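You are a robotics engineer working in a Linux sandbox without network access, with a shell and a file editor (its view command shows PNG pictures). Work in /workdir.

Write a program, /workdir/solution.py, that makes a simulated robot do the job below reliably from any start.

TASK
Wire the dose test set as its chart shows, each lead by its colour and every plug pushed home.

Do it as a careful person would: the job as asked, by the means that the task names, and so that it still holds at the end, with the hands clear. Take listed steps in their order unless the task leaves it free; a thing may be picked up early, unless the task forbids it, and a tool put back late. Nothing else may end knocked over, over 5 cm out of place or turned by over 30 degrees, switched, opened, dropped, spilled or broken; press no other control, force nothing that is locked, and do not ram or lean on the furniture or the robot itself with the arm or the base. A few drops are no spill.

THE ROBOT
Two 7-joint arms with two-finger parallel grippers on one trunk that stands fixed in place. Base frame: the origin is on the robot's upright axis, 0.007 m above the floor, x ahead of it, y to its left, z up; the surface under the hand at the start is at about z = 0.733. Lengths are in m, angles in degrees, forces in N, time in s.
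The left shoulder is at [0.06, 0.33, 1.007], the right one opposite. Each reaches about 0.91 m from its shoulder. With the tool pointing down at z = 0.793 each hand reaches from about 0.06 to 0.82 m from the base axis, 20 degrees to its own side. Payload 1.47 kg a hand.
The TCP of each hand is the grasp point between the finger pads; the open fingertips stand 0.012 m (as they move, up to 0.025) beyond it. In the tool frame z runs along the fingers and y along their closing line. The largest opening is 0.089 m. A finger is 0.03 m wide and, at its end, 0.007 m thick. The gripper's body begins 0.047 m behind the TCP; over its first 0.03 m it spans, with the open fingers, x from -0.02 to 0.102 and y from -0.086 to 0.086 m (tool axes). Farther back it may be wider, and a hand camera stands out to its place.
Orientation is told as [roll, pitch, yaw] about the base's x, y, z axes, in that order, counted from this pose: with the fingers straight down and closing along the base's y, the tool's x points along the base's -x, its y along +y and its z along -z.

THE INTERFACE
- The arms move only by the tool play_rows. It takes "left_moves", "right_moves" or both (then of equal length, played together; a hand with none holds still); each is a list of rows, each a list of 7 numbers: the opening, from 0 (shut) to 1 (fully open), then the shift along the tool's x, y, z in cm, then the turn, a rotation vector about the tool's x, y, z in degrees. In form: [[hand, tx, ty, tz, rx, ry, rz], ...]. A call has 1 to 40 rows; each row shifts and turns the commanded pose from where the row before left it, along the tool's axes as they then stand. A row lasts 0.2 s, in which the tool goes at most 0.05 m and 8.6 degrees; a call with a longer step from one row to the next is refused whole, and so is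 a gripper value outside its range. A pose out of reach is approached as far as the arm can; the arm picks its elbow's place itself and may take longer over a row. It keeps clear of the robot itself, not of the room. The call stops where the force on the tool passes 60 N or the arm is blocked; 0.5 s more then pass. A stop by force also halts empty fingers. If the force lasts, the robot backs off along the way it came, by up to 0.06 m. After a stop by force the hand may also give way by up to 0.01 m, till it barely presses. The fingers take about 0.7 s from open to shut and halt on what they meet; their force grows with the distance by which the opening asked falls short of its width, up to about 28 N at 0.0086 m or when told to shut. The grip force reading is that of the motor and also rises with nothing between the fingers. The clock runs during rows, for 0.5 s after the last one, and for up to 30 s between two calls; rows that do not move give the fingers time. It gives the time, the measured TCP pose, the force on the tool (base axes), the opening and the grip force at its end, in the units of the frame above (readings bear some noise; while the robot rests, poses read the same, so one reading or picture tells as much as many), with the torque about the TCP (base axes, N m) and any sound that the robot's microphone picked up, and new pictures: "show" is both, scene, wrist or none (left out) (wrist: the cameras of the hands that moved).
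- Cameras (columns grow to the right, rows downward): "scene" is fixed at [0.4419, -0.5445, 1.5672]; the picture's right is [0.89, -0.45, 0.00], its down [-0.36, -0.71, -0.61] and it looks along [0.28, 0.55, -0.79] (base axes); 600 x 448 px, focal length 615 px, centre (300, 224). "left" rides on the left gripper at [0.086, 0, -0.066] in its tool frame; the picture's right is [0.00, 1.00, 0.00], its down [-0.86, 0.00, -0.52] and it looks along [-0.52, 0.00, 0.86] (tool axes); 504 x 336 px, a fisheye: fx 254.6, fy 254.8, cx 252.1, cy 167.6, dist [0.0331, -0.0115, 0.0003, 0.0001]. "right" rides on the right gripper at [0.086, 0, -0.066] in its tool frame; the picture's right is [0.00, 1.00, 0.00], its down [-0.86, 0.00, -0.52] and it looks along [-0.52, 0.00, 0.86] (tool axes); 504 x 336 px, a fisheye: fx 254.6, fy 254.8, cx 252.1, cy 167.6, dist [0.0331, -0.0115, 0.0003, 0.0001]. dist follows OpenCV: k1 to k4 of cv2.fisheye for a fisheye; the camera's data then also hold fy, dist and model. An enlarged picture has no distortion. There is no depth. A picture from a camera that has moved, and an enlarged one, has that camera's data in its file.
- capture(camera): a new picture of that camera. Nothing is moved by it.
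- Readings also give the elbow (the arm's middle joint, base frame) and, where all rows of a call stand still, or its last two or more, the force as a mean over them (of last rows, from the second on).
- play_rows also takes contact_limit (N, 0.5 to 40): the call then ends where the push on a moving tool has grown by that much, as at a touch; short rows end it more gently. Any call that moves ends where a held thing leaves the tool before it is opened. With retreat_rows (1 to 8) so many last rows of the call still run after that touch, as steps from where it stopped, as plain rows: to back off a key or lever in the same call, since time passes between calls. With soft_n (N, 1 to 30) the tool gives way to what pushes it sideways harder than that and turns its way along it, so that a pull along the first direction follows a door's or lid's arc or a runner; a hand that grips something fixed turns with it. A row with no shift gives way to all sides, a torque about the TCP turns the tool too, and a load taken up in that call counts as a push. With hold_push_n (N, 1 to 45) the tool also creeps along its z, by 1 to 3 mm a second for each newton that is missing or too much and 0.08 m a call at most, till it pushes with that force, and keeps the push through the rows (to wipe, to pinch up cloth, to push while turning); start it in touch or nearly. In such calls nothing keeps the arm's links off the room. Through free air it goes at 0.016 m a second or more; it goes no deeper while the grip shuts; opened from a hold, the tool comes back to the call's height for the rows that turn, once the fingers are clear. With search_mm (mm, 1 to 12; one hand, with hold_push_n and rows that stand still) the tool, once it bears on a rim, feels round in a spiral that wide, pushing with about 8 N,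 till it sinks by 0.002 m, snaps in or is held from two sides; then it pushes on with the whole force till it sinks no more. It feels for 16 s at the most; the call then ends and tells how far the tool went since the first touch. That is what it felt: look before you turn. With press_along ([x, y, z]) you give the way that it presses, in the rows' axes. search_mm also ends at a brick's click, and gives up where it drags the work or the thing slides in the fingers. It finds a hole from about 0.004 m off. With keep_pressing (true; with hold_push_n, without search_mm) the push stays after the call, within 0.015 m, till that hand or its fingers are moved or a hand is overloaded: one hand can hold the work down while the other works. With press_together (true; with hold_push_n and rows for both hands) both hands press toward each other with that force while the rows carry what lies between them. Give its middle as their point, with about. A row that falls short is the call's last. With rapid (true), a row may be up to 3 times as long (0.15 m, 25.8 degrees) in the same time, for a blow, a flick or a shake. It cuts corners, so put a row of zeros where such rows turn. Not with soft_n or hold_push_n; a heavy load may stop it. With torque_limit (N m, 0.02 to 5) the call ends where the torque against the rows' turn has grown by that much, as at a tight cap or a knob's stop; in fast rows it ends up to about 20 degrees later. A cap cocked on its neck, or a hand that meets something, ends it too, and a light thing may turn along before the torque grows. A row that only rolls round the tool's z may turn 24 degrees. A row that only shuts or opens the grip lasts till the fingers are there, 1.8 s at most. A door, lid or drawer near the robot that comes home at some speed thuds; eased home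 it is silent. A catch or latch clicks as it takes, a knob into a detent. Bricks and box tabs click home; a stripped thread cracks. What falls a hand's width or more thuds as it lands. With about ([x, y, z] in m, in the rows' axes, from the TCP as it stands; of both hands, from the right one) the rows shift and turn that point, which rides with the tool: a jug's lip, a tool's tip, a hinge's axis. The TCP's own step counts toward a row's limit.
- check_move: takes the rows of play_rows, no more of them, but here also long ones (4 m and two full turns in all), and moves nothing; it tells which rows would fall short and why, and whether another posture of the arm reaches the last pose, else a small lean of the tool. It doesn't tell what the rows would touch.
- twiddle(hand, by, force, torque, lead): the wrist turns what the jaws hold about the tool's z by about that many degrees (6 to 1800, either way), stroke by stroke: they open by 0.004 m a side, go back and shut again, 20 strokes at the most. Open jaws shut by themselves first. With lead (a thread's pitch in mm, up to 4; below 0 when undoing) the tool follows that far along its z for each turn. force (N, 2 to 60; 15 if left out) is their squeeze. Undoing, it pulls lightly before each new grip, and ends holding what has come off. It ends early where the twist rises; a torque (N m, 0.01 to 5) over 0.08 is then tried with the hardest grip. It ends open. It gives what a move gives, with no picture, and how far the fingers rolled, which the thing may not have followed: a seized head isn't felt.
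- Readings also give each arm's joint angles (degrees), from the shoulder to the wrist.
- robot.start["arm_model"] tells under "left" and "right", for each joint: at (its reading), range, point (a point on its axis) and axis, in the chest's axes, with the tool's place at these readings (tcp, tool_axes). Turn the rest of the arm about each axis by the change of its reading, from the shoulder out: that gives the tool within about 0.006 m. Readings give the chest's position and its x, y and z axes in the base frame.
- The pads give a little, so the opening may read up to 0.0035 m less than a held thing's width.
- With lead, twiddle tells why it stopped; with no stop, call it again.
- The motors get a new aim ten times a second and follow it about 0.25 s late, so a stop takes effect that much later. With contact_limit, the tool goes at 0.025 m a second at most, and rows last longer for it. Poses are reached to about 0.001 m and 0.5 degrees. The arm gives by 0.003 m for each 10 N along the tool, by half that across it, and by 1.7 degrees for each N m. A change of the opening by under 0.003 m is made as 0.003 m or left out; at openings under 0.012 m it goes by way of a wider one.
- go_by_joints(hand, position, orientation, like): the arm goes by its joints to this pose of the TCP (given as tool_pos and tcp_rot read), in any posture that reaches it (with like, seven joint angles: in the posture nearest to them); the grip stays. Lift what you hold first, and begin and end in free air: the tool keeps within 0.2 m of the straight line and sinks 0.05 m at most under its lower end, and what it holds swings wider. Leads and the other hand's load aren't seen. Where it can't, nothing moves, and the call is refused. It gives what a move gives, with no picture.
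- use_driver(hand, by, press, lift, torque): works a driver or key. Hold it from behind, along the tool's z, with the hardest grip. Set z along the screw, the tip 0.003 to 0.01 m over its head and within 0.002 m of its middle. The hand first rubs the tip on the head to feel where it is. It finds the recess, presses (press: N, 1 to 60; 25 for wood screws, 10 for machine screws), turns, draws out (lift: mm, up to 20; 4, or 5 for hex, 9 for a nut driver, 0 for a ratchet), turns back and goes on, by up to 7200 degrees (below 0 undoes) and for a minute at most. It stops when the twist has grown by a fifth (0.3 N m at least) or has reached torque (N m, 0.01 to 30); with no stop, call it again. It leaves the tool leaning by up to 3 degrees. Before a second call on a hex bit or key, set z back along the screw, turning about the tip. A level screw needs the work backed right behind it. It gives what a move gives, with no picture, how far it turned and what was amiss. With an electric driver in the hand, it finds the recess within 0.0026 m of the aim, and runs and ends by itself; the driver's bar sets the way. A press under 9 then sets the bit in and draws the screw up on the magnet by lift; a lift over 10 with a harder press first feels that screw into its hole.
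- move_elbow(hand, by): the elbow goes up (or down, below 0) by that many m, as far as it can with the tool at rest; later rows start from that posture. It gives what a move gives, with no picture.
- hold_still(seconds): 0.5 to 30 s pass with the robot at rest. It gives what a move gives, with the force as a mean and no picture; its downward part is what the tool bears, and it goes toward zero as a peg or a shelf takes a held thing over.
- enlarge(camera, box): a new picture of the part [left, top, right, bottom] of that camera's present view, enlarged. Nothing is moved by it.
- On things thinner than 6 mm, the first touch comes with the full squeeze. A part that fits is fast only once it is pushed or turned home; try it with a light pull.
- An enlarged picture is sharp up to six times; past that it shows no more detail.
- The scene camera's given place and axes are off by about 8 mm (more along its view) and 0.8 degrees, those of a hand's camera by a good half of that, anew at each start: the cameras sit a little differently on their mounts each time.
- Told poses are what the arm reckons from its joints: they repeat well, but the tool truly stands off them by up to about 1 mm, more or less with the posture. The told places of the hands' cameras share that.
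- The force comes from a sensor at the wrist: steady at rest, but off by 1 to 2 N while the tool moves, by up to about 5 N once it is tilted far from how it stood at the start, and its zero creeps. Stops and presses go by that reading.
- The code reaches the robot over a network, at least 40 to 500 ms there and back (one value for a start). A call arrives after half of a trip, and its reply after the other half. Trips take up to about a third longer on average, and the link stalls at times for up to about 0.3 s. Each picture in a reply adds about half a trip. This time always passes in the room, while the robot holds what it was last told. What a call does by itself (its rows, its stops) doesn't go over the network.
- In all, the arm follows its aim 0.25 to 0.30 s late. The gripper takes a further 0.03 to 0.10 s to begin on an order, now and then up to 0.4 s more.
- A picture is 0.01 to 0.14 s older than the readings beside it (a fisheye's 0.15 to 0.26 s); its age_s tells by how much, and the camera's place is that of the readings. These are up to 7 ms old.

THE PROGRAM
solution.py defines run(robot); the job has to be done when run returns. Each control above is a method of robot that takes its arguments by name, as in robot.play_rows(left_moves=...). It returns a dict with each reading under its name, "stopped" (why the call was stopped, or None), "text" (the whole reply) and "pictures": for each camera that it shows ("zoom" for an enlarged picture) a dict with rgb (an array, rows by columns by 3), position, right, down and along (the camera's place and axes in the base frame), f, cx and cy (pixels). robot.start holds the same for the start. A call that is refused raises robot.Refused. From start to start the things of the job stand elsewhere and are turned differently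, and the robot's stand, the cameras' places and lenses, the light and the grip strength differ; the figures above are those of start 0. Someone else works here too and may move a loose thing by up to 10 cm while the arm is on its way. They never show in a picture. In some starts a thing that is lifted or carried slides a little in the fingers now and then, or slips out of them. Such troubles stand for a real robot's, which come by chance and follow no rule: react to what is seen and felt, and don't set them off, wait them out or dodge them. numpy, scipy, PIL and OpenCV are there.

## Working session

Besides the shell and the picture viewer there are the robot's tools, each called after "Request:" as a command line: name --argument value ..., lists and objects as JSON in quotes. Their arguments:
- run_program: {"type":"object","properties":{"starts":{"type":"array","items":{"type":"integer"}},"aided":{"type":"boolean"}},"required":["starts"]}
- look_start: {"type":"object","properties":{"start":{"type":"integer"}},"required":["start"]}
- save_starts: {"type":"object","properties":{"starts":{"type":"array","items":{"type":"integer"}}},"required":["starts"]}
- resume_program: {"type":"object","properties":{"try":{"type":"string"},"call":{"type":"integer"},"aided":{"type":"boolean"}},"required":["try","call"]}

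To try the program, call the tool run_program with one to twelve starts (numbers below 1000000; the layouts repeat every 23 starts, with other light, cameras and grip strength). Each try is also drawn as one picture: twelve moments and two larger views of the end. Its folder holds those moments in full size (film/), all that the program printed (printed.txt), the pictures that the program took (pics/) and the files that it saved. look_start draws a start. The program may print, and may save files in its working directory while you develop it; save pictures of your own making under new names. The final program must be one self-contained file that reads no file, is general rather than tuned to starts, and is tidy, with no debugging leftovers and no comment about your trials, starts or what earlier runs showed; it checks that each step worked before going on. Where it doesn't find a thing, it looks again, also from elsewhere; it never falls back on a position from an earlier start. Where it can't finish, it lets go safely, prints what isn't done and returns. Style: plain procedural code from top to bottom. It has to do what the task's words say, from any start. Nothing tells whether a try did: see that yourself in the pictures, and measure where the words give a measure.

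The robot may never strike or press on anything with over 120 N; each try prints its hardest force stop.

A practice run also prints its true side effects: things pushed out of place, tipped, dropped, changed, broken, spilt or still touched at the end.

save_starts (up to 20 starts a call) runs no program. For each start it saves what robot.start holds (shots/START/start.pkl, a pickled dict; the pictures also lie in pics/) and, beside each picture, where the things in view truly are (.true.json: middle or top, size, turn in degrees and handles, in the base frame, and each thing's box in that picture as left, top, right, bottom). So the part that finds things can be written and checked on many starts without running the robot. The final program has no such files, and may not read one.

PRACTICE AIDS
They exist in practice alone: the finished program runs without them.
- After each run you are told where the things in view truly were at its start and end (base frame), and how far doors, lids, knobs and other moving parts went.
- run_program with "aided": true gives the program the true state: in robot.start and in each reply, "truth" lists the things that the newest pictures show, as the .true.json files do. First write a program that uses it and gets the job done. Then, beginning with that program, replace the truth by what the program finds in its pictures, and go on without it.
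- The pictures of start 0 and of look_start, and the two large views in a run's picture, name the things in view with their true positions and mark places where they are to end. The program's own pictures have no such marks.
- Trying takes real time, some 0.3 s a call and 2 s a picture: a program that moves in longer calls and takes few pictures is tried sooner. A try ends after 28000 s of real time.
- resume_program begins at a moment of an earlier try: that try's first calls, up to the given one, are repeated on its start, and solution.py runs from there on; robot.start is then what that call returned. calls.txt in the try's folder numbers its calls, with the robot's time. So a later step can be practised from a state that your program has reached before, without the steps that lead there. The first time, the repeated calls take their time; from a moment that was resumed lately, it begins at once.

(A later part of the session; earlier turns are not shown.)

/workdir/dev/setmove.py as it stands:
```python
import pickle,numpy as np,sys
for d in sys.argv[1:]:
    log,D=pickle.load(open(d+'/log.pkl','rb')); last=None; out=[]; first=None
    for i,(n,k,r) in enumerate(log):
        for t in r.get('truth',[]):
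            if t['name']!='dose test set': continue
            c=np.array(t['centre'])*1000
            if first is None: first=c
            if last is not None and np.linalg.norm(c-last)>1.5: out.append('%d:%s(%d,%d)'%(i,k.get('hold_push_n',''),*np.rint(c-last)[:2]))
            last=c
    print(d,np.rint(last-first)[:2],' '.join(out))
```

```bash
cd /workdir && python3 dev/summ.py runs/010_start{0,2,4,7,19} | cut -c1-520
```

```text
== 010_start0  cal(23 16 8 0.19) DOSE*26 kV*14
[97] PRINT 0.87 [-142.5 -193.7] -88.5 1.86 right 22 0 2 0 0.59 0.31 0.73 |dn 1.09 2.8 F |cl 18.0 3.2 |ih 1.06 [-0.3 0.4 -0.6] 0.24 [0.8 -0.5] |a:-12.1(-1.,-0.6) |8:-6.4 |br [-210.6 39.4] 68.03 |14:-1.7* |20:-0.8 |1:-0.9(0.4,0.5) => True True bat*20 POWER*14
[211] prn 0.80 [-142.2 222.3] 71.5 0.76 left 8 0 4 0 0.99 0 0.62 |dn 0.44 1.9 F |cl 12.0 2.2 |TIP  => False False
[233] prn 0.78 [-141.2 221.8] 73.0 0.77 left 8 0 4 0 0.99 0 0.62 |dn 0.24 2.4 F |cl 12.0 2.1 |TIP  => False False sens*14 ion*20
[336] prn 0.78 [-146.8 222.7] 74.5 0.77 left 8 0 4 0 0.99 0 0.62 |dn 0.44 0.6 F |cl 12.0 2.3 |TIP  => False False
[358] prn 0.78 [-146.5 222.1] 76.0 0.77 left 8 0 4 0 0.99 0 0.62 |DRAW white 0.58 left 8 0 4 0 1 0 0.61 [-31.5 0.] |dn 0.84 1.9 F |SHIFT [-35. 11.4] 11.6 => False False
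[378] prn 0.80 [-180.8 233.4] 80.0 0.77 left 8 0 4 0 0.99 0 0.57 |dn 0.34 2.1 F |cl 12.0 3.7 |TIP  => False False
[402] prn 0.79 [-180.9 232.6] 85.5 0.78 left 8 0 4 0 0.99 0 0.57 |dn 0.34 2.0 F |cl 12.0 1.3 |TIP  => False False
[424] prn 0.78 [-183. 233.6] 88.5 0.79 left 8 0 4 0 0.99 0 0.57 |dn 0.64 2.0 F |cl 12.0 2.1 |TIP  => False False
[447] prn 0.78 [-183. 233.6] 88.5 0.79 left 8 0 4 0 0.99 0 0.57 |DRAW white 0.56 left 8 0 4 0 0.99 0 0.54 [0.5 0.] |dn 0.24 2.1 F |SHIFT [39.1 -0.] 12.0 => False False
[467] prn 0.78 [-143.4 232.8] 78.5 0.78 left 8 0 4 0 0.99 0 0.62 |dn 0.54 1.8 F |cl 12.0 2.2 |TIP  => False False real 2160 cpu 79 gaps -0.0 0.4 -0.0 0.4 0.8 1.0 0.2
== 010_start2  cal(24 16 8 0.26)
[22] DOSE 0.86 [-62.2 -190.9] -134.5 inf None None |DRAW blue 0.84 right 2 0 4 4 0.99 0 0.61 [32.8 -0.] |dn -0.00 0.2 F |SHIFT [-13.1 36.6] 6.0 => False False DOSE*20 POWER*20 PRINT*20 kV*14
[188] bat 0.86 [-112. -145.6] -88.5 0.81 right 8 0 4 0 0.99 0 0.62 |dn 0.26 1.0 F |cl 12.7 0.0 |ih 1.21 [-1.4 0.1 -0.6] -0.07 [1.1 0.7] |a:-11.7(0.5,0.1) |8:-4.7 |br [-175.5 66.2] 0.74 F[7.7 -1.1 35.3] |14:-2.9 |20:0.8* |26:1.7 |1:1.4(0.1,-0.3) => True True |GAP bat False -2.60 [-0.6 1.9] 1.11
[228] prn 0.73 [-147. 193.3] 87.0 0.80 left 8 0 4 0 0.99 0 0.62 |dn -0.33 0.1 F |cl 16.8 0.1 |ih 1.03 [-0.4 0.4 -2.5] 0.36 [-0.6 0.5] |a:-12.(0.2,-0.3) |8:-3.2 |br [-202.5 -47.4] 1.24 F[8.9 -0.8 35.] |14:-1.8 |20:2.7* |26:3.1 |1:3.1(0.4,-0.7) => True True |GAP bat False -2.81 [-1.3 1.9] 1.13
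[271] ion 0.86 [-33. 196.] 90.0 inf None None |DRAW blue 1.45 left 2 16 4 0 0.99 0 0.64 [33.2 0.7] |dn -0.70 -0.3 F |SHIFT [-42.2 0.7] 6.0 => False False |GAP bat False -2.59 [-1.3 1.9] 1.12
[290] ion 0.86 [-66.1 197.1] 100.0 1.08 left 8 -4 4 0 0.94 0 0.72 |dn -0.19 0.3 F |cl 13.2 -0.3 |ih 0.99 [-1.7 0.2 -0.8] -0.06 [-0.4 0.7] |a:-32.5(0.2,-0.7) |8:-9.5 |br [-190.9 -50.8] 1.24 F[8.2 0.3 35.6] |14:-7.5 |20:-1.6 |26:2.6* |32:5.4 |1:5.3(0.4,-1.) => True True |GAP bat False -2.60 [-1.3 1.9] 1.14
[334] sens 0.86 [-198. -188.5] -78.5 0.73 right 8 0 4 0 0.99 0 0.46 |dn -0.23 2.5 F |cl 12.7 4.1 |ih 1.18 [-1.6 0.1 -0.8] -0.27 [0.6 0.6] |a:-16.3(0.1,-0.) |8:-4.4 |br [-202.5 43.5] 0.74 F[8.1 -2.5 35.9] |14:-1.8 |20:1.3* |26:1.8 |1:1.9(0.3,-0.3) => True True |GAP bat False -2.40 [-2. 1.9] 1.13 real 2001 cpu 62 gaps 0.6 0.6 0.0 0.4 -2.4 0.0 0.4 0.8
== 010_start4  cal(23 16 8 0.12) DOSE*14 POWER*8 PRINT*14 kV*14
[169] ion 0.84 [-26.5 196.3] 117.0 inf None None |DRAW blue 1.11 right 8 8 4 0 0.92 0 0.93 [33.5 0.3] |dn -0.49 0.9 F |SHIFT [-53.5 0.5] 6.4 => False False bat*14
[226] ion 0.85 [-66.5 179.4] 94.5 0.96 left 2 0 4 0 1 0 0.89 |dn 0.27 1.8 F |cl 13.6 2.9 |ih 1.11 [-0.6 0. -0.8] 0.05 [1.1 -0.5] |a:-32.8(-0.6,-0.6) |8:-21.1 |br [-203. -39.2] 65.42 |14:-6.1 |20:0.7* |1:0.7(0.7,0.3) => True True prn*14 sens*8 real 1955 cpu 57 gaps 0.0 0.2 0.0 0.2 0.2 0.2 -0.2 1.2
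== 010_start7  cal(23 16 8 0.18)
[22] DOSE 0.86 [-47.7 -193.] -118.5 inf None None |DRAW blue 0.86 right 2 0 4 4 0.99 0 0.66 [32.8 0.] |dn -0.32 0.2 F |SHIFT [-28. 29.9] 6.1 => False False DOSE*32 POWER*26
[116] PRINT 0.88 [-129.9 -187.9] -121.5 0.89 right 8 0 4 0 0.99 0 0.61 |dn 3.24 0.7  |cl 17.1 0.5 |ih 1.07 [1.5 0.2 -1.9] 0.01 [1.5 0.2] |a:-11.5(-0.1,0.) |8:-4.6 |br [-180.6 40.4] 59.43 |14:-4.4 |20:2.* |1:2.2(0.6,0.3) => True True kV*26
[192] bat 0.87 [-98. -206.7] -90.0 0.81 right 8 0 4 0 0.99 0 0.62 |dn 0.24 2.7 F |cl 12.8 3.0 |ih 1.25 [-1.1 -0.1 -0.6] -0.05 [3.6 -0.5] |a:-11.9(0.6,-0.1) |8:-5.9 |br [-203.9 45.7] 1.53 F[-0.3 -0.6 -0.6] |14:-4.5 |20:10.7 |1:10.7(-1.7,0.4) => False True |TRACK 8 [10.1 -3. 1.9] 1.03 |GAP bat True 5.17 [-2.6 3.9] 1.16
[231] finish bat |dn 0.04 0.9 F |6:-0.8 |br [-203.9 45.7] 1.43 F[-1.2 -0.4 1.] |14:0. |20:10.9 |1:10.6(-0.4,1.) => False True |TRACK 12 [5.8 -1.1 1.4] 0.64 |GAP bat True 4.60 [-3.3 -0.7] 1.19
[261] finish bat |dn 0.04 0.6 F |6:-0.8 |br [-203.9 45.7] 1.43 F[-1.6 0.5 1.6] |14:-0.2 |20:10.8 |1:9.9(-0.1,1.2) => False True |TRACK 12 [6.9 -1.9 1.1] 0.47 |GAP bat True 4.60 [-3.3 -1.4] 1.17
[293] prn 0.83 [-145.4 206.6] 83.0 0.80 left 8 0 4 0 0.99 0 0.65 |dn 0.14 2.2 F |cl 16.8 2.2 |ih 1.04 [3.5 0.1 -4.4] -1.46 [0.4 1.3] |a:-11.5(-0.,-0.3) |8:-2. |br [-203.9 -46.8] 1.23 F[7.8 0.6 35.5] |14:1.9 |20:4.* |26:3.9 |1:4.2(0.1,-2.) => True True |GAP bat True 4.60 [-3.3 -0.7] 1.18
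[333] ion 0.87 [-28.1 197.9] 61.5 inf None None |DRAW blue 1.27 left 2 12 4 0 1 0 0.71 [-31.8 0.3] |dn -0.35 0.4 F |SHIFT [-47.6 0.2] 6.7 => False False |GAP bat True 5.60 [-4. 1.9] 1.17
[353] ion 0.85 [-75.8 200.4] 77.0 0.81 left 8 0 4 0 0.99 0 0.75 |dn 0.34 0.9 F |cl 13.6 2.5 |ih 1.03 [-0.7 0.1 -0.3] 0.29 [-0. 1.5] |a:-31.8(0.1,-0.) |8:-15.2 |br [-196.1 -49.6] 21.23 |14:-9.7 |20:6.4 |1:6.4(1.9,0.5) => False True |TRACK 9 [8.7 1.8 -1.7] 0.55 |GAP bat True 5.60 [-4. 1.9] 1.17 |GAP ion True 10.20 [1.3 1.9] 0.94
[389] finish ion |dn -0.15 -0.1 F |6:-7.3 |br [-196.1 -49.6] 1.73 F[-1.1 -0.6 0.7] |14:-6.2 |20:7.7 |1:7.4(3.3,1.4) => False True |TRACK 11 [8. 1.7 -1.5] 0.79 |GAP bat True 5.58 [-4. 1.9] 1.17 |GAP ion True 10.40 [1.3 3.9] 0.92
[421] finish ion |dn 0.34 -0.2 F |6:-6.3 |br [-196.1 -49.6] 1.33 F[-10. -12.5 21.1] |14:-6. |20:-1.8 |26:4.2 |32:18.9* |1:18.7(3.5,3.6) => True True |TRACK 8 [8.6 0.3 -1.6] 1.08 |GAP bat True 4.99 [-4. 0.1] 1.17
[457] sens 0.85 [-174.5 -163.1] -63.0 0.73 right 8 0 4 0 0.99 0 0.57 |dn 0.14 2.1 F |cl 12.8 0.6 |ih 1.2 [-1.1 -0.1 -1.] -0.26 [0.8 0.8] |a:-16.1(0.2,0.) |8:-5.5 |br [-207.8 42.9] 1.53 F[-9.5 9.9 19.4] |14:-4.4 |20:-0.9 |26:7.* |1:6.7(-0.4,0.) => True True |TRACK 12 [4.5 -0.4 0.6] 0.7 |GAP bat True 4.99 [-4. 0.1] 1.18 real 2551 cpu 74 gaps 0.2 1.2 0.4 0.6 5.0 0.0 0.0 0.2
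== 010_start19  cal(23 16 8 0.18) DOSE*20 POWER*14 kV*14 PRINT*14
[167] ion 0.86 [-36.1 205.8] 103.0 inf None None |DRAW blue 1.28 left 2 12 4 0 1 0 0.73 [33.2 0.3] |dn -0.91 -0.8 F |SHIFT [-44.8 -2.5] 6.5 => False False
[186] bat 0.86 [-106.6 -210.2] -81.5 0.8 right 8 0 4 0 0.99 0 0.65 |dn -0.35 0.2 F |cl 13.9 0.4 |ih 1.17 [-2.2 0.1 -0.5] -0.04 [0.4 -1.] |a:-12.2(-0.2,-0.1) |8:-4. |br [-226.1 32.7] 0.13 F[9.4 -1.2 34.3] |14:0.5* |20:1.3 |1:1.2(0.1,-0.) => True True |GAP PRINT False -2.78 [1.3 1.9] 1.15
[225] ion 0.86 [-72.2 215.1] 107.0 0.91 left 8 0 4 0 0.99 0 0.81 |dn -0.15 -0.5 F |cl 13.9 -0.6 |ih 1.04 [-1.7 0.1 -0.6] 0.32 [0.1 0.7] |a:-33.9(-0.3,0.2) |8:-8.9 |br [-205.4 -36.9] 0.33 F[8. 0. 35.6] |14:-3.4 |20:2.9* |26:5.9 |1:5.8(-0.2,-2.6) => True True |GAP DOSE False -2.59 [1.3 1.9] 0.86 |GAP PRINT False -2.78 [1.3 1.9] 1.17 |GAP bat False -2.99 [-2. 0.6] 1.08
[266] prn 0.60 [-151.5 176.7] 107.0 0.88 left 8 0 4 0 0.99 0 0.70 |dn -0.55 -0.5 F |cl 18.0 -0.3 |CARRY False stopped in row 16 (left hand): the held thing left the tool; the commanded => False False |GAP DOSE False -2.99 [1.3 1.9] 0.85 |GAP PRINT False -2.79 [1.9 3.9] 1.15 |GAP bat False -2.79 [-2.6 1.9] 1.07
[285] prn 0.68 [-95.4 164.4] 30.0 0.69 left 8 0 4 0 0.99 0 0.71 |dn -0.45 -0.4 F |cl 18.0 -0.2 |ih 1.07 [0.9 0.2 -0.2] -4.48 [0.3 -0.] |a:-12.7(0.,0.1) |8:-1.7 |br [-209.5 -40.5] 11.63 |14:0.4 |20:15.2* |1:15.3(1.4,-0.5) => True True |TRACK 9 [9.7 2.3 -1.2] 0.71
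[325] sens 0.85 [-203. -220.] -91.5 0.78 right 8 0 4 0 0.99 0 0.53 |dn -0.05 0.0 F |cl 13.6 0.0 |ih 1.26 [-1.6 0.1 -1.1] -0.38 [-0.6 -1.9] |a:-17.6(0.1,-0.3) |8:-4.6 |br [-209.5 36.3] 41.03 |14:0.2* |20:14.6 |1:14.7(-1.,-0.4) => True True |TRACK 8 [10.2 -1.2 1.5] 0.45 real 1827 cpu 65 gaps -0.4 0.2 0.4 -0.4 0.6 0.6 -0.0 0.6
```

```bash
cd /workdir && python3 dev/summ.py runs/010_start{10,11,13} -v | cut -c1-480; python3 dev/setmove.py runs/010*
```

```text
== 010_start10 
cal(24 16 8 0.17)
[22] DOSE 0.87 [-23.4 -186.4] -78.5 inf None None |DRAW blue 1.63 right 8 16 4 0 0.65 0 0.74 [-32.5 -1.1] |dn -0.06 -0.2 F |SHIFT [-52.5 -39.4] 0.0 |DRAWSTOP stopped in row 5 (right hand): the force on the tool changed => False False
[35] DOSE 0.87 [-22.4 -187.6] -78.5 inf None None |DRAW blue 1.63 right 8 16 4 0 0.65 0 0.74 [-32.5 -1.1] |dn -0.16 -0.3 F |SHIFT [-53.5 -38.2] 0.0 => False False
[48] POWER 0.86 [-86.8 188.3] 111.5 0.87 left 8 0 4 0 0.99 0.00 0.62 |dn -0.29 -0.3 F |cl 13.2 -0.1 |ih 1.12 [-0.8 -0. -0.9] -0.04 [0.7 0.3] |a:-11.6(-0.1,-0.1) |8:3.3 |br [-196.6 -44.3] 0.19 F[7.3 0.6 36.2] |14:6.3 |1:6.2(0.7,0.1) => False True |NOTRACK 4 |SEARCHED (array([632. , 108. , 744.2]), np.float64(7.00)) |GAP POWER True 5.20 [0.7 1.9] 1.10
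[85] finish POWER |dn -0.29 -0.1 F |6:-2.5 |br [-204.4 -44.3] 0.49 F[8.6 0.6 36.] |14:2.6 |20:2.7 |26:6.6 |1:6.(1.,0.2) => False True |TRACK 11 [7.5 -1.9 -1.] 0.39 |GAP POWER True 4.19 [1.3 6.6] 1.11
[114] finish POWER |dn -0.19 -0.1 F |6:1.4 |br [-208.3 -44.3] 0.49 F[8.7 1.2 36.3] |14:6.8 |1:6.5(0.9,-0.2) => False True |TRACK 12 [6.9 0.4 -1.] 0.33 |GAP POWER True 3.79 [-1.3 2.6] 1.11
[142] PRINT 0.87 [-127.2 -204.3] -71.5 0.79 right 8 0 4 0 0.99 0 0.71 |dn 1.50 3.7 F |cl 16.8 1.6 |ih 1.04 [-1.2 0.2 -2.3] -0.20 [-0.8 0.9] |a:-12.(0.1,0.1) |8:3.8 |br [-200.5 40.4] 0.79 F[8.3 -1.9 36.4] |14:9.4 |1:10.2(-0.2,-0.2) => True True |TRACK 10 [9.8 -0.1 1.] 0.58 |GAP POWER True 3.99 [-2. 2.] 1.11
[176] DOSE 0.86 [-23.7 -189.5] -70.0 inf None None |DRAW blue 2.02 right 2 0 4 0 1 0 0.87 [-65.3 -5.] |dn 0.34 -0.2 F |SHIFT [-52.2 37.6] 2.9 => False False |GAP POWER True 4.58 [-2. 3.4] 1.12
[191] DOSE 0.86 [-58.6 -141.7] -50.0 0.84 right 8 0 4 0 0.99 0 0.83 |DRAW blue 0.64 right 8 0 4 0 1 0 0.83 [-32.5 0.] |dn -0.49 -0.1 F |SHIFT [-17.3 -33.6] 6.5 => False False |GAP POWER True 4.01 [-2. 1.9] 1.12
[208] kV 0.85 [-171.6 189.1] 103.0 0.82 left 8 0 4 0 0.99 0 0.55 |dn -0.29 2.0 F |cl 12.7 0.5 |ih 1.23 [0. 0. -0.3] -0.23 [0.8 0.5] |a:-16.5(-0.,0.2) |8:-2.8 |br [-200.5 -43.3] 0.49 F[8.5 2. 34.3] |14:2.4 |20:4.1 |26:11.5* |1:10.4(-0.3,0.7) => True True |TRACK 7 [10.6 0.3 -0.4] 0.83 |GAP POWER True 4.40 [-2.7 1.9] 1.12
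[246] DOSE 0.86 [-78.8 -177.8] -68.5 0.94 right 14 0 4 0 0.85 0 0.82 |dn -0.23 -0.2 F |cl 13.2 -0.3 |ih 1.10 [-1.6 -0.2 -1.1] -0.06 [-0.7 0.] |a:-32.4(0.4,0.) |8:0. |br [-188.9 39.4] 0.59 F[8.4 0.1 36.] |14:8.3 |1:8.3(0.,0.4) => False True |NOTRACK 0 |SEARCHED (array([688. , 112. , 744.2]), np.float64(7.00)) |GAP POWER True 4.80 [-2.7 2.] 1.11 |GAP PRINT True 2.23 [2.6 1.9] 1.17 |GAP DOSE True 10.60 [0.7 2.6] 0.97
[286] finish DOSE |dn -0.04 -0.3 F |6:-5. |br [-208.3 39.4] 0.49 F[10.1 -0.9 35.6] |14:-3.3 |20:-2.5 |26:3.7 |32:9.2* |1:7.6(-0.3,-1.5) |HOOKED [-40.2 -21.1 140.5] [0.2 0.1 -0.3] => True True |TRACK 12 [6.7 1.4 0.3] 0.70 |GAP POWER True 4.80 [-2.7 1.3] 1.10
[324] bat 0.86 [-122.9 -186.5] -78.5 0.83 right 8 0 4 0 0.99 0 0.80 |dn -0.59 -0.1 F |cl 12.7 -0.2 |ih 1.18 [-1.5 -0.1 -0.9] -0.19 [-1.4 -0.3] |a:-12.(-0.,-0.2) |8:1.7 |br [-208.3 45.2] 0.79 F[8.9 -2. 34.9] |14:8.5 |1:8.4(-2.1,0.6) => False True |TRACK 10 [7.7 -2.4 1.6] 0.61 |GAP POWER True 5.00 [-3.3 1.9] 1.10 |GAP bat True 4.0 [-0.7 -1.9] 1.10
[360] finish bat |dn 0.30 0.3 F |6:1.4 |br [-212.2 45.2] 0.59 F[8.3 -2.5 34.2] |14:6.1 |1:5.7(-0.8,0.4) => False True |TRACK 12 [4.9 -2.6 0.8] 0.53 |GAP POWER True 5.19 [-3.3 1.9] 1.08 |GAP bat True 5.60 [-2. -0.1] 1.14
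[390] finish bat |dn 0.00 -0.3 F |6:-0.8 |br [-212.2 45.2] 0.59 F[8.7 -1.9 35.5] |14:2.9 |20:3.8 |26:8.7 |1:8.(-1.5,0.9) |HOOKED [-34.4 -231. 178.] [0.2 0.1 -0.3] => False True |TRACK 12 [6.2 0.1 1.2] 0.49 |GAP POWER True 4.98 [-3.3 0.6] 1.09 |GAP bat True 5.19 [1.3 -0.7] 1.13
[429] prn 0.88 [-134. 192.3] 88.5 0.82 left 8 0 4 0 0.99 0 0.66 |dn -0.49 0.8 F |cl 16.8 1.3 |ih 1.03 [0.5 0.2 -3.] -0.21 [0.1 0.5] |a:-11.7(-0.4,-0.3) |8:4.7 |br [-196.6 -46.5] 0.29 F[9.8 3.3 34.3] |14:8.4 |1:8.2(0.4,2.1) => False True |TRACK 6 [11.8 2.7 -1.7] 0.20 |GAP POWER True 4.78 [-3.3 0.] 1.10 |GAP bat True 5.39 [-1.3 -0.1] 1.12 |GAP prn True 5.94 [5.5 9.4] 0.37
[470] prn 0.87 [-23.5 146.1] 13.0 0.67 left 8 0 4 0 0.99 0 0.79 |dn -0.59 1.1 F |cl 16.8 1.3 |ih 1.02 [0.9 0.1 -2.1] 2.79 [0.3 0.6] |a:-12.2(-0.,0.1) |8:4.8 |br [-196.6 -46.5] 0.19 F[9.5 1.6 34.6] |14:7.2 |1:7.2(1.3,2.) => False True |TRACK 9 [9.9 2. -1.8] 0.84 |GAP POWER True 4.98 [-3.3 -0.1] 1.11 |GAP bat True 4.79 [-2. -1.3] 1.15 |GAP prn True 5.79 [0. 10.1] 0.42
[509] ion 0.84 [-60.8 216.2] 67.0 0.80 left 8 0 4 0 0.99 0 0.78 |dn 0.40 1.1 F |cl 13.9 1.2 |ih 0.79 [-1.4 -0.3 -0.] 0.28 [-0.2 1.4] |a:-31.5(-0.1,0.2) |8:6. |br [-181.1 -49.1] 1.09 F[-6.8 -10.4 32.5] |14:15.6 |1:15.6(1.9,-0.3) => False True |NOTRACK 1 |SEARCHED (array([760. , 128. , 744.2]), np.float64(2.0)) |TRACK 12 [-6.5 1.1 0.8] 0.55 |GAP POWER True 4.78 [-4. 0.6] 1.10 |GAP bat True 4.81 [-4. -0.7] 1.13 |GAP ion True 17.19 [0.6 -1.9] 0.78
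[553] finish ion |dn -0.19 1.3 F |6:-10.2 |TRACK 6 [4.6 -0.7 -0.4] 0.24 |br [-192.8 -49.1] -0.00 F[-5.2 -9. 31.7] |14:2. |20:12.6 |1:12.(2.3,0.6) => False True |NOTRACK 2 |SEARCHED (array([776. , 132. , 744.2]), np.float64(-1.0)) |TRACK 12 [-4.3 0.6 0.6] 0.57 |GAP POWER True 5.18 [-4.6 1.9] 1.08 |GAP bat True 5.01 [-4.7 0.] 1.13 |GAP ion True 11.02 [0.6 3.9] 0.81
[590] finish ion |dn 0.10 1.2 F |6:-5.6 |br [-196.6 -49.1] 110.99 |14:8.9 |1:8.9(0.4,0.6) => False True |TRACK 10 [9.2 -0.7 -1.8] 0.67 |GAP POWER True 4.78 [-4. 0.6] 1.09 |GAP bat True 4.61 [-4.7 -0.7] 1.13 |GAP ion True 10.62 [1.3 1.9] 0.84
[618] sens 0.86 [-196.6 -211.7] -74.5 1.34 right 22 0 4 0 0.59 0 0.83 |dn -0.14 -0.2 F |cl 12.7 0.0 |ih 1.11 [-2.4 -0.2 -1.] -0.01 [-2.8 0.5] |a:-15.8(0.3,-0.3) |8:5.7 |br [-196.6 42.6] 0.69 F[11.3 -2. 35.5] |14:11.1 |1:10.8(-0.3,0.5) => False True |TRACK 9 [10.2 -1.2 1.6] 0.57 |GAP POWER True 4.98 [-4.6 1.9] 1.07 |GAP bat True 4.40 [-4. -1.9] 1.11 |GAP ion True 11.01 [0.6 3.9] 0.83 |GAP sens True 4.39 [-1.3 1.9] 1.17
[655] finish sens |dn -0.73 -0.3 F |6:7.8 |br [-204.4 42.6] 0.69 F[11.1 -1. 33.9] |14:20.4 |1:20.6(-1.8,1.1) => False True |GAP POWER True 4.98 [-4.6 1.9] 1.06 |GAP bat True 5.01 [-4.7 0.] 1.13 |GAP ion True 11.02 [1.3 3.9] 0.83 |GAP sens True 5.4 [0.7 1.3] 1.17
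[687] finish sens |dn -0.53 -0.3 F |6:8.4 |br [-204.4 42.6] 0.89 F[7.3 1.2 35.2] |14:16.7 |1:16.9(0.2,-0.) => False True |GAP POWER True 4.58 [-4. 1.3] 1.08 |GAP bat True 5.01 [-4.7 0.6] 1.14 |GAP ion True 10.41 [0.6 1.9] 0.83 |GAP sens True 4.60 [1.3 1.9] 1.17
[721] prn 0.82 [-19.9 161.9] 38.5 inf None None |DRAW white 1.61 left 2 0 4 0 1 0.04 0.94 [-42. 1.1] |dn -0.15 1.5 F |SHIFT [-83.3 -21.7] 2.9 => False False |NOTRACK 0 |SEARCHED (array([760. , 116. , 744.2]), np.float64(7.00)) |TRACK 12 [-5.7 -3.9 1.2] 0.45 |GAP POWER True 5.01 [-4. 1.9] 1.06 |GAP bat True 5.00 [-5.3 -0.1] 1.11 |GAP ion True 9.8 [-0.7 0.1] 0.80 |GAP sens True 4.8 [0. 1.9] 1.15
[747] prn 0.87 [-61.5 173.1] 25.5 0.97 left 8 4 4 0 0.94 0.04 0.80 |DRAW white 0.64 left 8 0 4 0 0.99 0.00 0.79 [-0.5 0.] |dn -0.09 1.3 F |SHIFT [-14.4 -40.7] 16.8 => False False |GAP POWER True 5.03 [-4. 1.9] 1.06 |GAP bat True 5.0 [-4.7 0.] 1.13 |GAP ion True 10.0 [-0.7 -1.9] 0.79 |GAP sens True 4.8 [0. 1.9] 1.15
[767] prn 0.87 [-76.2 134.2] 21.5 0.68 left 8 0 4 0 0.99 0 0.78 |dn -0.29 1.2 F |cl 16.8 1.4 |ih 1.04 [1.9 0.1 -0.2] 10.79 [-0. 0.7] |a:-11.8(-0.5,-0.3) |8:5.9 |br [-200.5 -46.5] 0.09 F[8.2 1.8 34.7] |14:9.3 |1:9.6(0.1,-0.5) => False True |NOTRACK 5 |SEARCHED (array([772. , 116. , 744.2]), np.float64(6.00)) |TRACK 12 [-5.6 0.4 0.5] 0.38 |GAP POWER True 4.59 [-4. -0.6] 1.05 |GAP bat True 4.82 [-4.7 -0.7] 1.12 |GAP ion True 10.60 [-0.1 1.9] 0.82 |GAP sens True 4.58 [-0.1 1.3] 1
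[813] prn 0.85 [-27.9 145.] 4.5 0.67 left 8 0 4 0 0.99 0 0.85 |dn 0.10 1.3 F |cl 16.8 1.6 |ih 1.02 [1.8 0.1 -1.5] 4.02 [0.1 0.5] |a:-12.2(-0.,0.5) |8:5.8 |br [-196.6 -46.5] 0.39 F[-1.1 -1.5 2.9] |14:22.4 |1:22.4(-0.5,0.2) => False True |NOTRACK 1 |SEARCHED (array([792. , 120. , 744.2]), np.float64(2.0)) |TRACK 12 [-5.2 0.9 0.9] 0.40 |GAP POWER True 5.01 [-3.4 0.] 1.05 |GAP bat True 4.61 [-4. -1.4] 1.12 |GAP ion True 10.0 [-0.7 -1.9] 0.79 |GAP sens True 5.0 [0. 2.] 1.16 |GAP p
[860] prn 0.85 [-29.1 152.3] 11.5 0.7 left 8 0 4 0 0.99 0 0.90 |dn -0.39 1.3 F |cl 16.8 1.4 |ih 1.05 [1.9 0.1 -1.8] 3.68 [-0.1 1.3] |a:-12.1(0.,0.2) |8:3.1 |br [-204.4 -46.5] 0.29 F[-4.8 -8.9 33.6] |14:11.5 |1:11.6(0.1,2.) => False True |NOTRACK 1 |SEARCHED (array([812. , 128. , 744.2]), np.float64(0.0)) |TRACK 12 [-4.5 3.3 -0.3] 0.98 |GAP POWER True 5.18 [-3.3 0.] 1.05 |GAP bat True 4.00 [-3.4 -3.9] 1.11 |GAP ion True 10.60 [0.6 1.9] 0.82 |GAP sens True 4.6 [0. 1.3] 1.15 |GA
[906] prn 0.86 [-35.8 141.] 7.0 0.81 left 14 0 4 0 0.85 0 0.89 |DRAW white 0.66 left 8 0 4 0 1 0 0.89 [-32.5 0.] |dn -0.19 1.0 F |SHIFT [-40.1 -35.9] 6.5 => False False |GAP POWER True 5.18 [-3.3 -0.1] 1.05 |GAP PRINT False -1.24 [-4.7 -2.1] 1.19 |GAP bat True 4.01 [-3.4 -3.9] 1.10 |GAP ion True 10.6 [-0.1 1.3] 0.81 |GAP sens True 4.6 [0. 1.3] 1.15
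[926] prn 0.87 [-76.8 107.] 7.0 0.79 left 14 0 4 0 0.85 0 0.83 |dn -0.53 1.1 F |cl 16.8 1.1 |ih 0.99 [2.4 0.1 -0.9] 8.09 [0.1 0.8] |a:-11.5(0.4,0.1) |8:3.8 |br [-200.5 -46.5] 0.39 F[-4.7 -7.5 33.2] |14:14.9 |1:14.9(2.3,-0.4) => False True |NOTRACK 1 |SEARCHED (array([832. , 136. , 744.2]), np.float64(-3.00)) |GAP POWER True 5.58 [-3.3 -0.1] 1.02 |GAP PRINT True 2.18 [-4.7 -1.4] 1.20 |GAP bat True 5.41 [-4. -0.1] 1.08 |GAP ion True 11.20 [-0.7 1.9] 0.82 |GAP sens True 5.18 [0.
== 010_start11 
cal(24 16 8 0.29)
[22] DOSE 0.85 [-57.7 -179.1] -83.0 2.58 left 8 4 4 0 0.94 0 0.90 |dn -0.01 0.1 F |cl 13.2 0.1 |ih 1.06 [-3.4 -0.1 -0.9] -1.71 [-0.1 0.6] |a:-31.6(-0.4,-0.1) |8:-17. |br [-195.1 -38.] 4.42 F[7.8 1. 35.3] |14:-11.2 |20:-2.4* |26:-1.2 |1:-1.4(0.1,0.9) => True True
[59] POWER 0.87 [-87. 192.7] 117.0 0.92 left 8 0 4 0 0.99 0 0.76 |dn -0.46 0.1 F |cl 13.2 0.2 |ih 1.16 [-2.4 0. -1.5] -1.83 [0.6 0.5] |a:-12.1(0.5,-0.4) |8:-5.7 |br [-206.7 -44.4] 1.02 F[9.5 2.8 34.9] |14:-1.9 |20:-0.6 |26:3.1* |32:6.3 |1:6.1(-0.1,-0.3) => True True |TRACK 12 [5. 0.3 -0.9] 1.12
[99] PRINT 0.88 [-141.1 -187.2] -40.0 1.38 right 22 0 4 0 0.59 0 0.77 |dn -0.41 0.3 F |cl 16.8 0.1 |ih 0.77 [-2.7 0.5 0.8] 24.07 [0.8 -1.2] |a:-12.3(0.4,0.2) |8:-9.2 |br [-210.5 44.4] 127.32 |14:-2.6 |20:14.4 |1:14.3(0.6,0.6) => False True |NOTRACK 0 |SEARCHED (array([740., 176., 743.]), np.float64(7.00)) |GAP PRINT True 6.27 [10.2 7.2] 0.44
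[138] kV 0.86 [-192. 205.7] 93.0 0.81 left 8 0 4 0 0.99 0 0.61 |dn 0.03 2.8 F |cl 12.9 3.2 |ih 1.25 [-3.4 -0. -0.3] 0.04 [1.9 -0.] |a:-16.6(0.5,0.1) |8:-7.7 |br [-210.5 -43.1] 0.82 F[9.2 1.4 34.2] |14:-3.7 |20:-1. |26:-0.2* |32:2.8 |1:2.4(-0.6,0.7) => True True |TRACK 12 [4.9 -1.6 -0.7] 1.07
[180] prn 0.86 [-155.5 182.7] 94.5 0.84 left 8 0 4 0 0.99 0 0.69 |dn -0.06 0.9 F |cl 16.8 2.9 |ih 1.05 [0.2 0.2 -3.] -0.06 [0.7 0.7] |a:-11.8(-0.1,-0.3) |8:-3.5 |br [-202.8 -47.3] 0.72 F[-8.4 -13.8 34.] |14:6. |20:11.9* |1:11.9(1.5,-0.9) => True True |TRACK 6 [9.7 6.7 -1.4] 0.18 |GAP POWER False -2.99 [-1.3 1.9] 1.09 |GAP kV False -1.59 [-1.4 4.6] 1.17 |GAP prn False -3.2 [1.3 4.6] 1.04
[218] PRINT 0.81 [-17.9 -57.9] 30.0 inf None None |DRAW white 1.02 left 2 0 4 4 0.99 0 0.94 [-32.2 0.] |dn 0.87 2.4 F |SHIFT [-84.5 7.7] 7.3 => False False
[235] ion 0.30 [0.2 68.4] -7.0 inf None None => False False
[244] ion 0.01 [4.3 17.1] -33.0 inf None None => False False
[253] PRINT 0.85 [-96.6 -69.1] 3.0 0.79 left 14 0 4 0 0.85 0.01 0.79 |dn 0.69 2.8 F |cl 16.8 2.9 |ih 1.00 [-1. 0.3 -1.3] -1.40 [2.6 0.3] |a:-11.8(-0.2,0.2) |8:-6. |br [-187.4 -36.8] 0.62 F[10.2 2.3 35.1] |14:-3.4 |20:1.6* |26:1.7 |1:1.8(0.7,-0.4) => True True |GAP POWER False -2.79 [-2. 1.9] 1.08 |GAP kV False -2.60 [0.6 -0.6] 1.17 |GAP prn False -2.99 [-0.7 -0.1] 1.13
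[293] ion 0.85 [-49.5 209.7] 96.0 1.58 left 8 -7 2 0 0.89 0 0.82 |dn -0.04 2.1 F |cl 13.2 2.9 |ih 0.98 [-3.5 -0.1 1.7] 4.80 [2. 1.5] |a:-31.8(0.1,-0.3) |8:-15.2 |br [-195.1 -50.5] 126.82 |14:-7.9 |20:6.4 |1:6.4(1.4,1.2) => False True |NOTRACK 4 |SEARCHED (array([768., 180., 743.]), np.float64(2.0)) |GAP ion True 11.40 [2. 3.9] 1.00
[333] finish ion |dn -0.15 0.3 F |6:-9.4 |br [-198.9 -50.5] 169.22 |14:-2.3 |20:10.4 |1:10.5(1.4,0.2) => False True |TRACK 7 [9.6 1.9 -1.6] 0.26 |GAP POWER False -3.00 [-1.9 1.9] 1.08 |GAP kV False -1.58 [-2. 3.9] 1.17 |GAP prn False -3.19 [-1.4 2.6] 1.02 |GAP ion False 6.6 [-0.7 1.3] 1.02
[362] finish ion |dn -0.25 0.1 F |6:-5.6 |br [-195.1 -50.5] 213.52 |14:0.2 |20:11.8 |1:11.9(1.,0.3) => False True |NOTRACK 3 |SEARCHED (array([792., 188., 743.]), np.float64(-1.0)) |TRACK 8 [-5.5 -2.8 -1.3] 0.84 |GAP ion True 10.6 [0.7 0.6] 1.05
[397] bat 0.76 [-90. -185.] -71.5 1.83 right 8 7 4 0 0.87 0 0.96 |dn -0.59 0.9 F |cl 13.2 0.9 |ih 0.96 [-5.6 0.1 3.9] -0.05 [0.9 -1.8] |SLID  => False False |GAP ion False 4.86 [-9.5 10.1] 0.58
[425] ion 0.31 [-68. 17.] -80.0 inf None None => False False |GAP POWER False 1.58 [0.1 1.9] 1.14 |GAP kV False 1.98 [0.6 -4.] 1.25 |GAP prn False 1.39 [-0.6 -1.9] 1.00
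[435] ion 0.35 [-76. -17.7] 53.0 1.32 left 8 -4 4 0 0.94 0.18 0.87 => False False
[445] bat 0.83 [-126.4 -149.] -1.5 1.05 right 14 0 4 0 0.85 0 0.89 |dn -0.30 0.4 F |cl 12.9 2.1 |ih 1.17 [-2. -0.1 -0.9] -1.35 [1.2 -1.7] |a:-12.3(-0.4,-0.5) |8:-6.1 |br [-210.5 46.7] 0.62 F[11.2 -1.7 34.] |14:-4.1 |20:-1.8 |26:1.2* |32:3.4 |1:0.4(-0.7,0.1) => True True
[489] ion 0.39 [-70.1 125.7] 81.5 1.77 left 14 -7 2 0 0.66 0 0.85 => False False |GAP kV True 2.20 [-1.3 4.6] 1.21
[500] ion 0.56 [-11.7 224.5] -1.5 inf None None |DRAW blue 1.07 left 2 0 4 4 0.99 0 0.95 [-32.2 -0.] |dn -0.42 0.3 F |SHIFT [-71.4 3.4] 12.9 |DRAWSTOP stopped in row 2 (left hand): the force on the tool changed => False False |GAP kV True 2.20 [-1.3 3.9] 1.20
[520] sens 0.86 [-173.8 -211.1] -64.5 2.24 right 22 4 2 0 0.50 0 0.86 |dn -0.12 0.1 F |cl 13.2 1.1 |ih 1.04 [-1.2 -0.2 -1.] 0.08 [-0. -2.3] |a:-16.5(-0.2,0.6) |8:-1.8 |br [-210.5 43.4] 0.72 F[11.9 -2. 35.] |14:-0.2 |20:-0.2 |26:-0.2 |32:-0.2 |38:-0.2 |44:-0.1 |1:-0.1(-0.8,0.8) => False True |GAP sens True 4.40 [1.4 2.6] 1.13
[565] finish sens |dn -0.39 0.4 F |6:7.8 |br [-202.8 43.4] 0.72 F[12.5 -2.5 34.9] |14:18.1 |1:17.7(-1.6,1.5) => False True |GAP sens True 5.8 [0. 0.6] 1.17
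[597] finish sens |dn -0.99 0.0 F |6:6.9 |br [-202.8 43.4] 0.82 F[10.9 -1.5 34.3] |14:15.7 |1:15.3(-2.7,1.1) => False True |GAP sens True 5.6 [1.4 0.6] 1.16
[630] ion 0.21 [-14.3 228.9] 86.0 inf None None => False False |GAP sens True 5.4 [1.4 -0.1] 1.14
[642] ion 0.40 [-70.4 140.6] -80.0 3.27 left 14 7 2 0 0.66 0 0.85 => False False |GAP DOSE True 0.4 [0. 1.3] 0.74 |GAP POWER False 3.17 [1.9 -5.9] 1.02 |GAP kV False 4.6 [0. 0.6] 1.19 |GAP prn False 3.0 [-1.3 -5.9] 1.10 |GAP sens True 5.2 [0.7 -2.1] 1.13
[652] finish POWER |dn -0.49 0.0 F |6:0.9 |br [-202.8 -44.4] 0.92 F[-9.5 -14.6 34.5] |14:5.7 |20:9.3 |1:8.9(1.,-0.) => False True |TRACK 10 [9. 3. -1.6] 1.02 |GAP sens True 5.8 [0.7 2.1] 1.16 real 3443 cpu 128 gaps 0.8 0.8 -0.2 1.8 0.4 4.9 -0.0 5.8
== 010_start13 
cal(23 16 8 0.23)
[22] DOSE 0.86 [-52.1 -213.1] -86.0 1.25 right 2 7 4 0 1 0 0.75 |dn 1.48 3.4 F |cl 13.6 3.6 |ih 0.95 [-0. -0.1 0.] 1.51 [3.1 -1.9] |a:-31.9(0.5,-0.2) |8:-13.9 |br [-210.4 39.6] 2.59 F[7.7 -1.1 34.8] |14:-9.9 |20:0.6* |26:1.4 |1:1.4(-0.6,0.) => True True |GAP DOSE True 0.99 [2. 3.3] 0.73
[60] PRINT 0.86 [-131.1 -187.1] -68.5 0.77 right 8 0 4 0 0.99 0 0.68 |dn 4.40 0.3  => False False
[72] PRINT 0.86 [-131.1 -187.1] -68.5 0.77 right 8 0 4 0 0.99 0 0.68 |dn 4.50 0.2  => False False |GAP DOSE True 0.79 [2. 3.3] 0.73
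[84] kV 0.86 [-191.5 206.6] 100.0 0.83 left 8 0 4 0 0.99 0 0.60 |dn 2.10 -0.3  |cl 13.3 0.1 |ih 1.11 [-0.9 0.1 0.6] 0.26 [5.7 -1.3] |a:-15.9(0.1,0.1) |8:-7.6 |br [-214.3 -43.6] 2.99 F[7.8 1.5 36.1] |14:-2.1* |20:-1.9 |1:-1.9(0.2,1.1) => True True |GAP DOSE True 0.79 [2. 3.4] 0.74 |GAP kV False -3.19 [-1.3 3.9] 1.08
[121] PRINT 0.85 [-131.1 -187.1] -68.5 0.77 right 8 0 4 0 0.99 0 0.68 |dn 4.20 1.5  => False False |GAP kV False -2.79 [-1.3 3.9] 1.06
[134] POWER 0.86 [-126.7 195.1] 98.5 1.95 left 14 7 4 0 0.62 0.42 0.77 |dn 5.22 0.4  => False False |GAP kV False -2.79 [-1.3 3.9] 1.07
[149] POWER 0.85 [-127.1 194.7] 98.5 1.84 left 14 7 4 0 0.62 0.32 0.77 |dn 5.22 -0.1  => False False |GAP kV False -3.18 [-1.3 3.9] 1.06
[162] PRINT 0.86 [-131.1 -187.1] -68.5 0.77 right 8 0 4 0 0.99 0 0.68 |DRAW white 0.60 right 8 0 4 0 1 0 0.68 [-32.5 0.] |dn 1.90 4.7 F |SHIFT [-16.4 -40.9] 6.5 => False False |GAP DOSE True 0.59 [2. 2.7] 0.74 |GAP kV False -3.19 [-0.6 3.9] 1.04
[178] PRINT 0.87 [-150.6 -226.1] -83.0 0.80 right 8 0 4 0 0.99 0 0.65 |dn 1.70 3.7 F |cl 16.7 5.3 |ih 1.07 [0.6 0.4 -0.6] 1.84 [3.8 -1.6] |a:-12.3(-0.1,-0.3) |8:-3.8 |br [-210.4 40.2] 76.39 |14:1.8 |20:17.7 |1:17.7(0.7,0.1) => False True |NOTRACK 0 |SEARCHED (array([704. , 12. , 737.4]), np.float64(3.00)) |TRACK 12 [-4.8 -5.8 0.5] 1.61 |GAP PRINT True 3.8 [-1.4 -0.1] 1.20
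[216] finish PRINT |dn -0.07 0.1 F |6:0.4 |br [-210.4 40.2] 62.59 |14:5.4 |20:20.4 |1:20.1(-1.4,0.6) => False True |NOTRACK 1 |SEARCHED (array([720. , 12. , 737.4]), np.float64(5.0)) |TRACK 12 [-4.1 -2.8 0.1] 1.80 |GAP PRINT True 3.4 [0.7 0.1] 1.20
[248] finish PRINT |dn -0.57 0.3 F |6:1.5 |br [-210.4 40.2] 59.49 |14:6.8 |1:6.2(-0.5,0.1) => False True |TRACK 12 [4.3 0.5 0.4] 1.75 |GAP PRINT True 3.60 [-1.4 1.9] 1.17
[276] bat 0.86 [-107.5 -200.9] -80.0 0.84 right 8 0 4 0 0.99 0 0.79 |dn 2.00 4.1 F |cl 13.3 4.7 |ih 1.19 [-0.2 0.1 0.2] 0.64 [4. -1.4] |a:-12.1(0.2,0.4) |8:-1. |br [-178.9 51.2] 3.69 F[-8.2 14.4 35.3] |14:5.6* |20:9.2 |1:9.3(-1.2,0.3) => True True |TRACK 8 [8.2 -6.6 1.8] 1.06 |GAP kV False -2.41 [0.1 5.9] 0.98 |GAP PRINT True 3.17 [4.6 1.4] 1.20 |GAP bat True 8.95 [-8.8 -10.1] 1.14
[314] finish bat |dn -0.47 0.0 F |6:-2.8 |br [-178.9 51.2] 3.69 F[-8.7 16.8 35.2] |14:15.4 |1:14.8(0.4,0.2) => False True |TRACK 8 [8.2 -7. 1.4] 1.21 |GAP kV False -2.99 [0.7 3.9] 1.03 |GAP PRINT True 3.42 [4.6 1.9] 1.19 |GAP bat True 3.23 [-10.2 -10.] 0.73
[345] finish bat |dn -0.47 0.2 F |6:3.9 |br [-178.9 51.2] 3.79 F[-7.4 16.4 34.1] |14:24. |1:23.8(-0.2,0.1) => False True |TRACK 8 [8. -7. 1.6] 1.33 |GAP kV False -3.19 [0. 4.6] 1.03 |GAP PRINT True 2.82 [5.3 -0.1] 1.21 |GAP bat True 0.20 [-10.2 -10.] 0.72
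[378] POWER 0.86 [-117.4 145.9] 98.5 1.09 left 8 0 4 0 0.99 0.06 0.84 |dn 2.20 0.4  |cl 12.9 0.0 |ih 0.99 [0.1 0.1 1.1] -0.00 [5.2 -1.2] |a:-11.9(-0.,-0.) |8:-6.9 |br [-206.4 -44.2] 2.89 F[9.3 1.8 35.9] |14:-6.1 |20:-4.6 |1:-4.8(-0.1,0.1) |TRACK 4 [-3.8 1.7 1.3] 0.63 |ih 0.98 [-2.6 -0.1 0.3] -4.14 [-7.4 -5.3] |CARRY False stopped in row 2 (left hand): the force on the tool changed by as much as  => False False |NOTRACK 0 |SEARCHED (array([724. , -12. , 737.4]), np.float64(14.
[437] POWER 0.56 [-1.5 50.2] -8.5 inf None None |DRAW red 1.03 left 14 -4 4 0 0.77 0 0.85 [-32.8 0.2] |dn 2.08 4.0 F |SHIFT [-75.1 -18.8] 13.3 |DRAWSTOP stopped in row 2 (left hand): the force on the tool changed => False False |GAP PRINT True 2.82 [6. -1.3] 1.21
[454] sens 0.86 [-205. -200.] -71.5 0.91 right 8 0 4 0 0.99 0.13 0.66 |dn 1.60 5.1 F |cl 13.3 7.5 |ih 1.13 [0.2 0.1 0.3] 0.49 [3.3 -1.6] |a:-15.9(-0.2,-0.2) |8:-11.2 |br [-206.4 41.7] 3.69 F[-0.2 -0.3 0.5] |14:-0. |20:10.3* |1:10.4(-1.7,0.7) => True True |TRACK 11 [6.3 -1.6 1.1] 1.54 |GAP kV False -2.79 [0. 3.9] 1.03 |GAP PRINT True 2.53 [6.6 -1.9] 1.21
[495] ion 0.84 [-10.9 172.2] 33.0 inf None None |DRAW blue 0.65 left 8 0 4 0 1 0 0.83 [-32.5 0.] |dn 2.20 4.6 F |SHIFT [-65.8 4.7] 7.1 => False False |GAP kV False -2.59 [0. 3.9] 1.04 |GAP PRINT True 3.20 [7.3 0.6] 1.22
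[512] prn 0.88 [-145. 198.3] 85.5 0.83 left 8 0 4 0 0.99 0 0.72 |dn 2.10 4.0 F |cl 16.7 4.5 |ih 1.05 [0.6 0.3 -0.2] 0.17 [4.3 -2.3] |a:-11.9(0.1,-0.5) |8:-5.7 |br [-202.5 -45.6] 2.89 F[10.3 1.5 34.5] |14:-0.7* |20:-0.7 |1:-1.2(0.4,0.8) => True True |GAP kV False -2.99 [0. 4.6] 1.02 |GAP PRINT True 3.01 [7.3 -0.1] 1.22
[551] ion 0.85 [-85.8 198.3] 68.5 0.80 left 8 0 4 0 0.99 0 0.77 |dn 2.30 4.8 F |cl 13.3 6.2 |ih 1.01 [-0.8 0. 0.6] -0.10 [3.8 -2.4] |a:-32.4(0.5,-0.5) |8:-16.2 |br [-198.6 -47.2] 129.29 |14:-5. |20:16.7 |1:16.7(1.1,1.1) => False True |NOTRACK 3 |SEARCHED (array([744. , -8. , 737.4]), np.float64(14.0)) |TRACK 12 [-0.2 -5.7 -1.1] 1.28 |GAP PRINT True 4.02 [6.7 1.3] 1.16 |GAP ion True 10.59 [1.3 2.6] 0.97
[592] finish ion |dn 0.02 0.1 F |6:-7.7 |br [-198.6 -47.2] 103.69 |14:4.1 |20:24. |1:23.8(2.,-0.2) => False True |NOTRACK 3 |SEARCHED (array([764. , -8. , 737.4]), np.float64(9.99)) |GAP PRINT True 3.02 [7.3 -0.7] 1.21 |GAP ion True 10.00 [1.3 1.9] 0.92
[624] finish ion |dn -0.17 0.4 F |6:-7. |br [-198.6 -47.2] 26.09 |14:3.1 |20:22.2 |1:22.1(0.6,0.6) => False True |NOTRACK 3 |SEARCHED (array([780. , 4. , 737.4]), np.float64(6.00)) |TRACK 12 [-4.5 -4.6 -0.3] 1.67 |GAP PRINT True 3.0 [7.3 -0.7] 1.21 |GAP ion True 10.2 [2. 2.7] 0.94
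[660] POWER 0.57 [-3.3 58.2] -27.0 inf None None |DRAW red 0.78 left 14 0 4 0 0.88 0 0.91 [-32.8 0.] |dn 101.76 0.4 F => False False |GAP PRINT True 3.0 [7.3 0.] 1.21 |GAP ion True 10.4 [2. 2.7] 0.93
[675] POWER 0.57 [-3.9 57.5] -27.0 inf None None |DRAW red 2.03 left 8 0 4 0 0.82 0 0.90 [-64. 3.9] |dn 101.60 0.5 F => False False |GAP PRINT True 2.77 [6.6 -1.4] 1.21 |GAP ion True 10.4 [2. 2.7] 0.95
[690] POWER 0.57 [-3.7 57.6] -27.0 inf None None |DRAW red 0.78 left 14 0 4 0 0.88 0 0.91 [-32.8 0.] |dn 101.86 0.4 F => False False |GAP PRINT True 3.22 [8. 0.7] 1.19 |GAP ion True 10.4 [2. 2.7] 0.96
[705] bat 0.83 [-13.8 -213.8] -37.0 inf None None |DRAW red 0.80 right 14 0 4 0 0.88 0.01 0.91 [-32.8 0.] |dn 2.16 4.5 F |SHIFT [-62.9 -2.5] 4.1 => False False |GAP kV False -3.21 [1.3 1.9] 0.98 |GAP PRINT True 3.22 [7.3 0.6] 1.20 |GAP ion True 10.40 [2. 2.6] 0.94
[725] bat 0.84 [-75.8 -215.7] -35.5 0.87 right 14 0 4 0 0.85 0 0.84 |dn 2.26 4.5 F |cl 12.9 5.4 |ih 1.14 [0.5 -0. 0.6] 1.32 [5.4 -1.5] |a:-12.(0.6,-0.1) |8:-1.8 |br [-206.4 43.3] 175.09 |14:7.3* |1:7.4(-0.1,0.) => True True |GAP kV False -3.19 [0.7 3.9] 0.96 |GAP PRINT True 3.02 [7.3 0.] 1.19 |GAP ion True 10.20 [2. 1.9] 0.96 real 3657 cpu 151 gaps 0.6 -3.2 3.0 0.2 1.0 0.4 10.2
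runs/010_start0 [1. 0.] 
runs/010_start10 [211.  47.] 60:(2,1) 61:8(7,1) 66:35(1,2) 92:6(2,1) 98:35(3,2) 103:26(4,-1) 120:6(3,1) 126:35(4,2) 154:(2,0) 155:8(6,0) 222:8(6,1) 226:35(2,2) 231:26(4,-2) 259:(8,1) 260:8(8,0) 291:6(3,0) 302:26(2,1) 308:(2,1) 337:8(5,0) 341:35(2,-3) 365:6(2,-1) 371:35(2,-2) 401:35(1,-2) 406:26(2,2) 443:(2,1) 444:8(5,2) 448:35(2,3) 483:8(6,2) 487:35(3,3) 523:(8,5) 524:8(5,1) 528:35(1,2) 530:35(0,2) 531:14(5,1) 533:(2,6) 534:(1,-2) 558:6(2,1) 566:35(1,2) 567:14(3,1) 568:20(3,0) 570:(7,3) 595:6(2,0) 600:14(8,1) 630:(3,0) 631:8(6,-2) 635:35(2,-2) 667:35(2,-1) 699:35(2,-1) 701:35(-2,0) 727:(-12,-7) 730:(-28,-19) 780:8(7,3) 784:35(2,2) 789:(1,2) 828:8(6,2) 832:35(2,2) 835:14(11,5) 873:8(5,3) 877:35(3,2) 880:14(4,2) 882:(9,6) 939:(2,0) 940:8(4,1) 944:35(2,2) 946:35(1,2) 947:14(3,0) 949:(9,5)
runs/010_start11 [91. 28.] 78:35(2,1) 84:32(3,0) 117:14(6,0) 118:20(15,1) 158:35(2,1) 164:32(3,-1) 197:35(2,3) 200:14(3,0) 203:(3,5) 311:14(3,2) 312:20(8,3) 345:14(4,2) 346:20(7,3) 372:14(3,1) 373:20(7,2) 536:8(2,0) 668:14(3,1) 669:20(3,1) 671:(4,3)
runs/010_start13 [100. -12.] 197:14(4,0) 198:20(14,-1) 229:14(4,0) 230:20(13,1) 261:14(4,0) 298:14(2,-1) 299:20(2,0) 301:(6,-6) 328:35(1,-2) 331:14(2,-2) 333:(6,-4) 359:35(2,-3) 364:(8,-5) 407:(-2,0) 418:(-24,-16) 475:35(2,-2) 479:20(5,1) 570:14(3,3) 571:20(11,6) 602:14(6,5) 603:20(10,6) 636:14(5,4) 637:20(10,5) 744:14(3,-1)
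runs/010_start19 [19. -3.] 306:20(9,3) 346:20(9,-6)
runs/010_start2 [1. 0.] 
runs/010_start4 [ 1. -1.] 
runs/010_start7 [53. -2.] 216:20(8,-5) 246:20(6,-3) 276:20(6,-3) 372:20(8,4) 404:20(8,4) 436:20(3,1) 438:32(5,1) 479:20(2,0) 480:26(2,-1)
```

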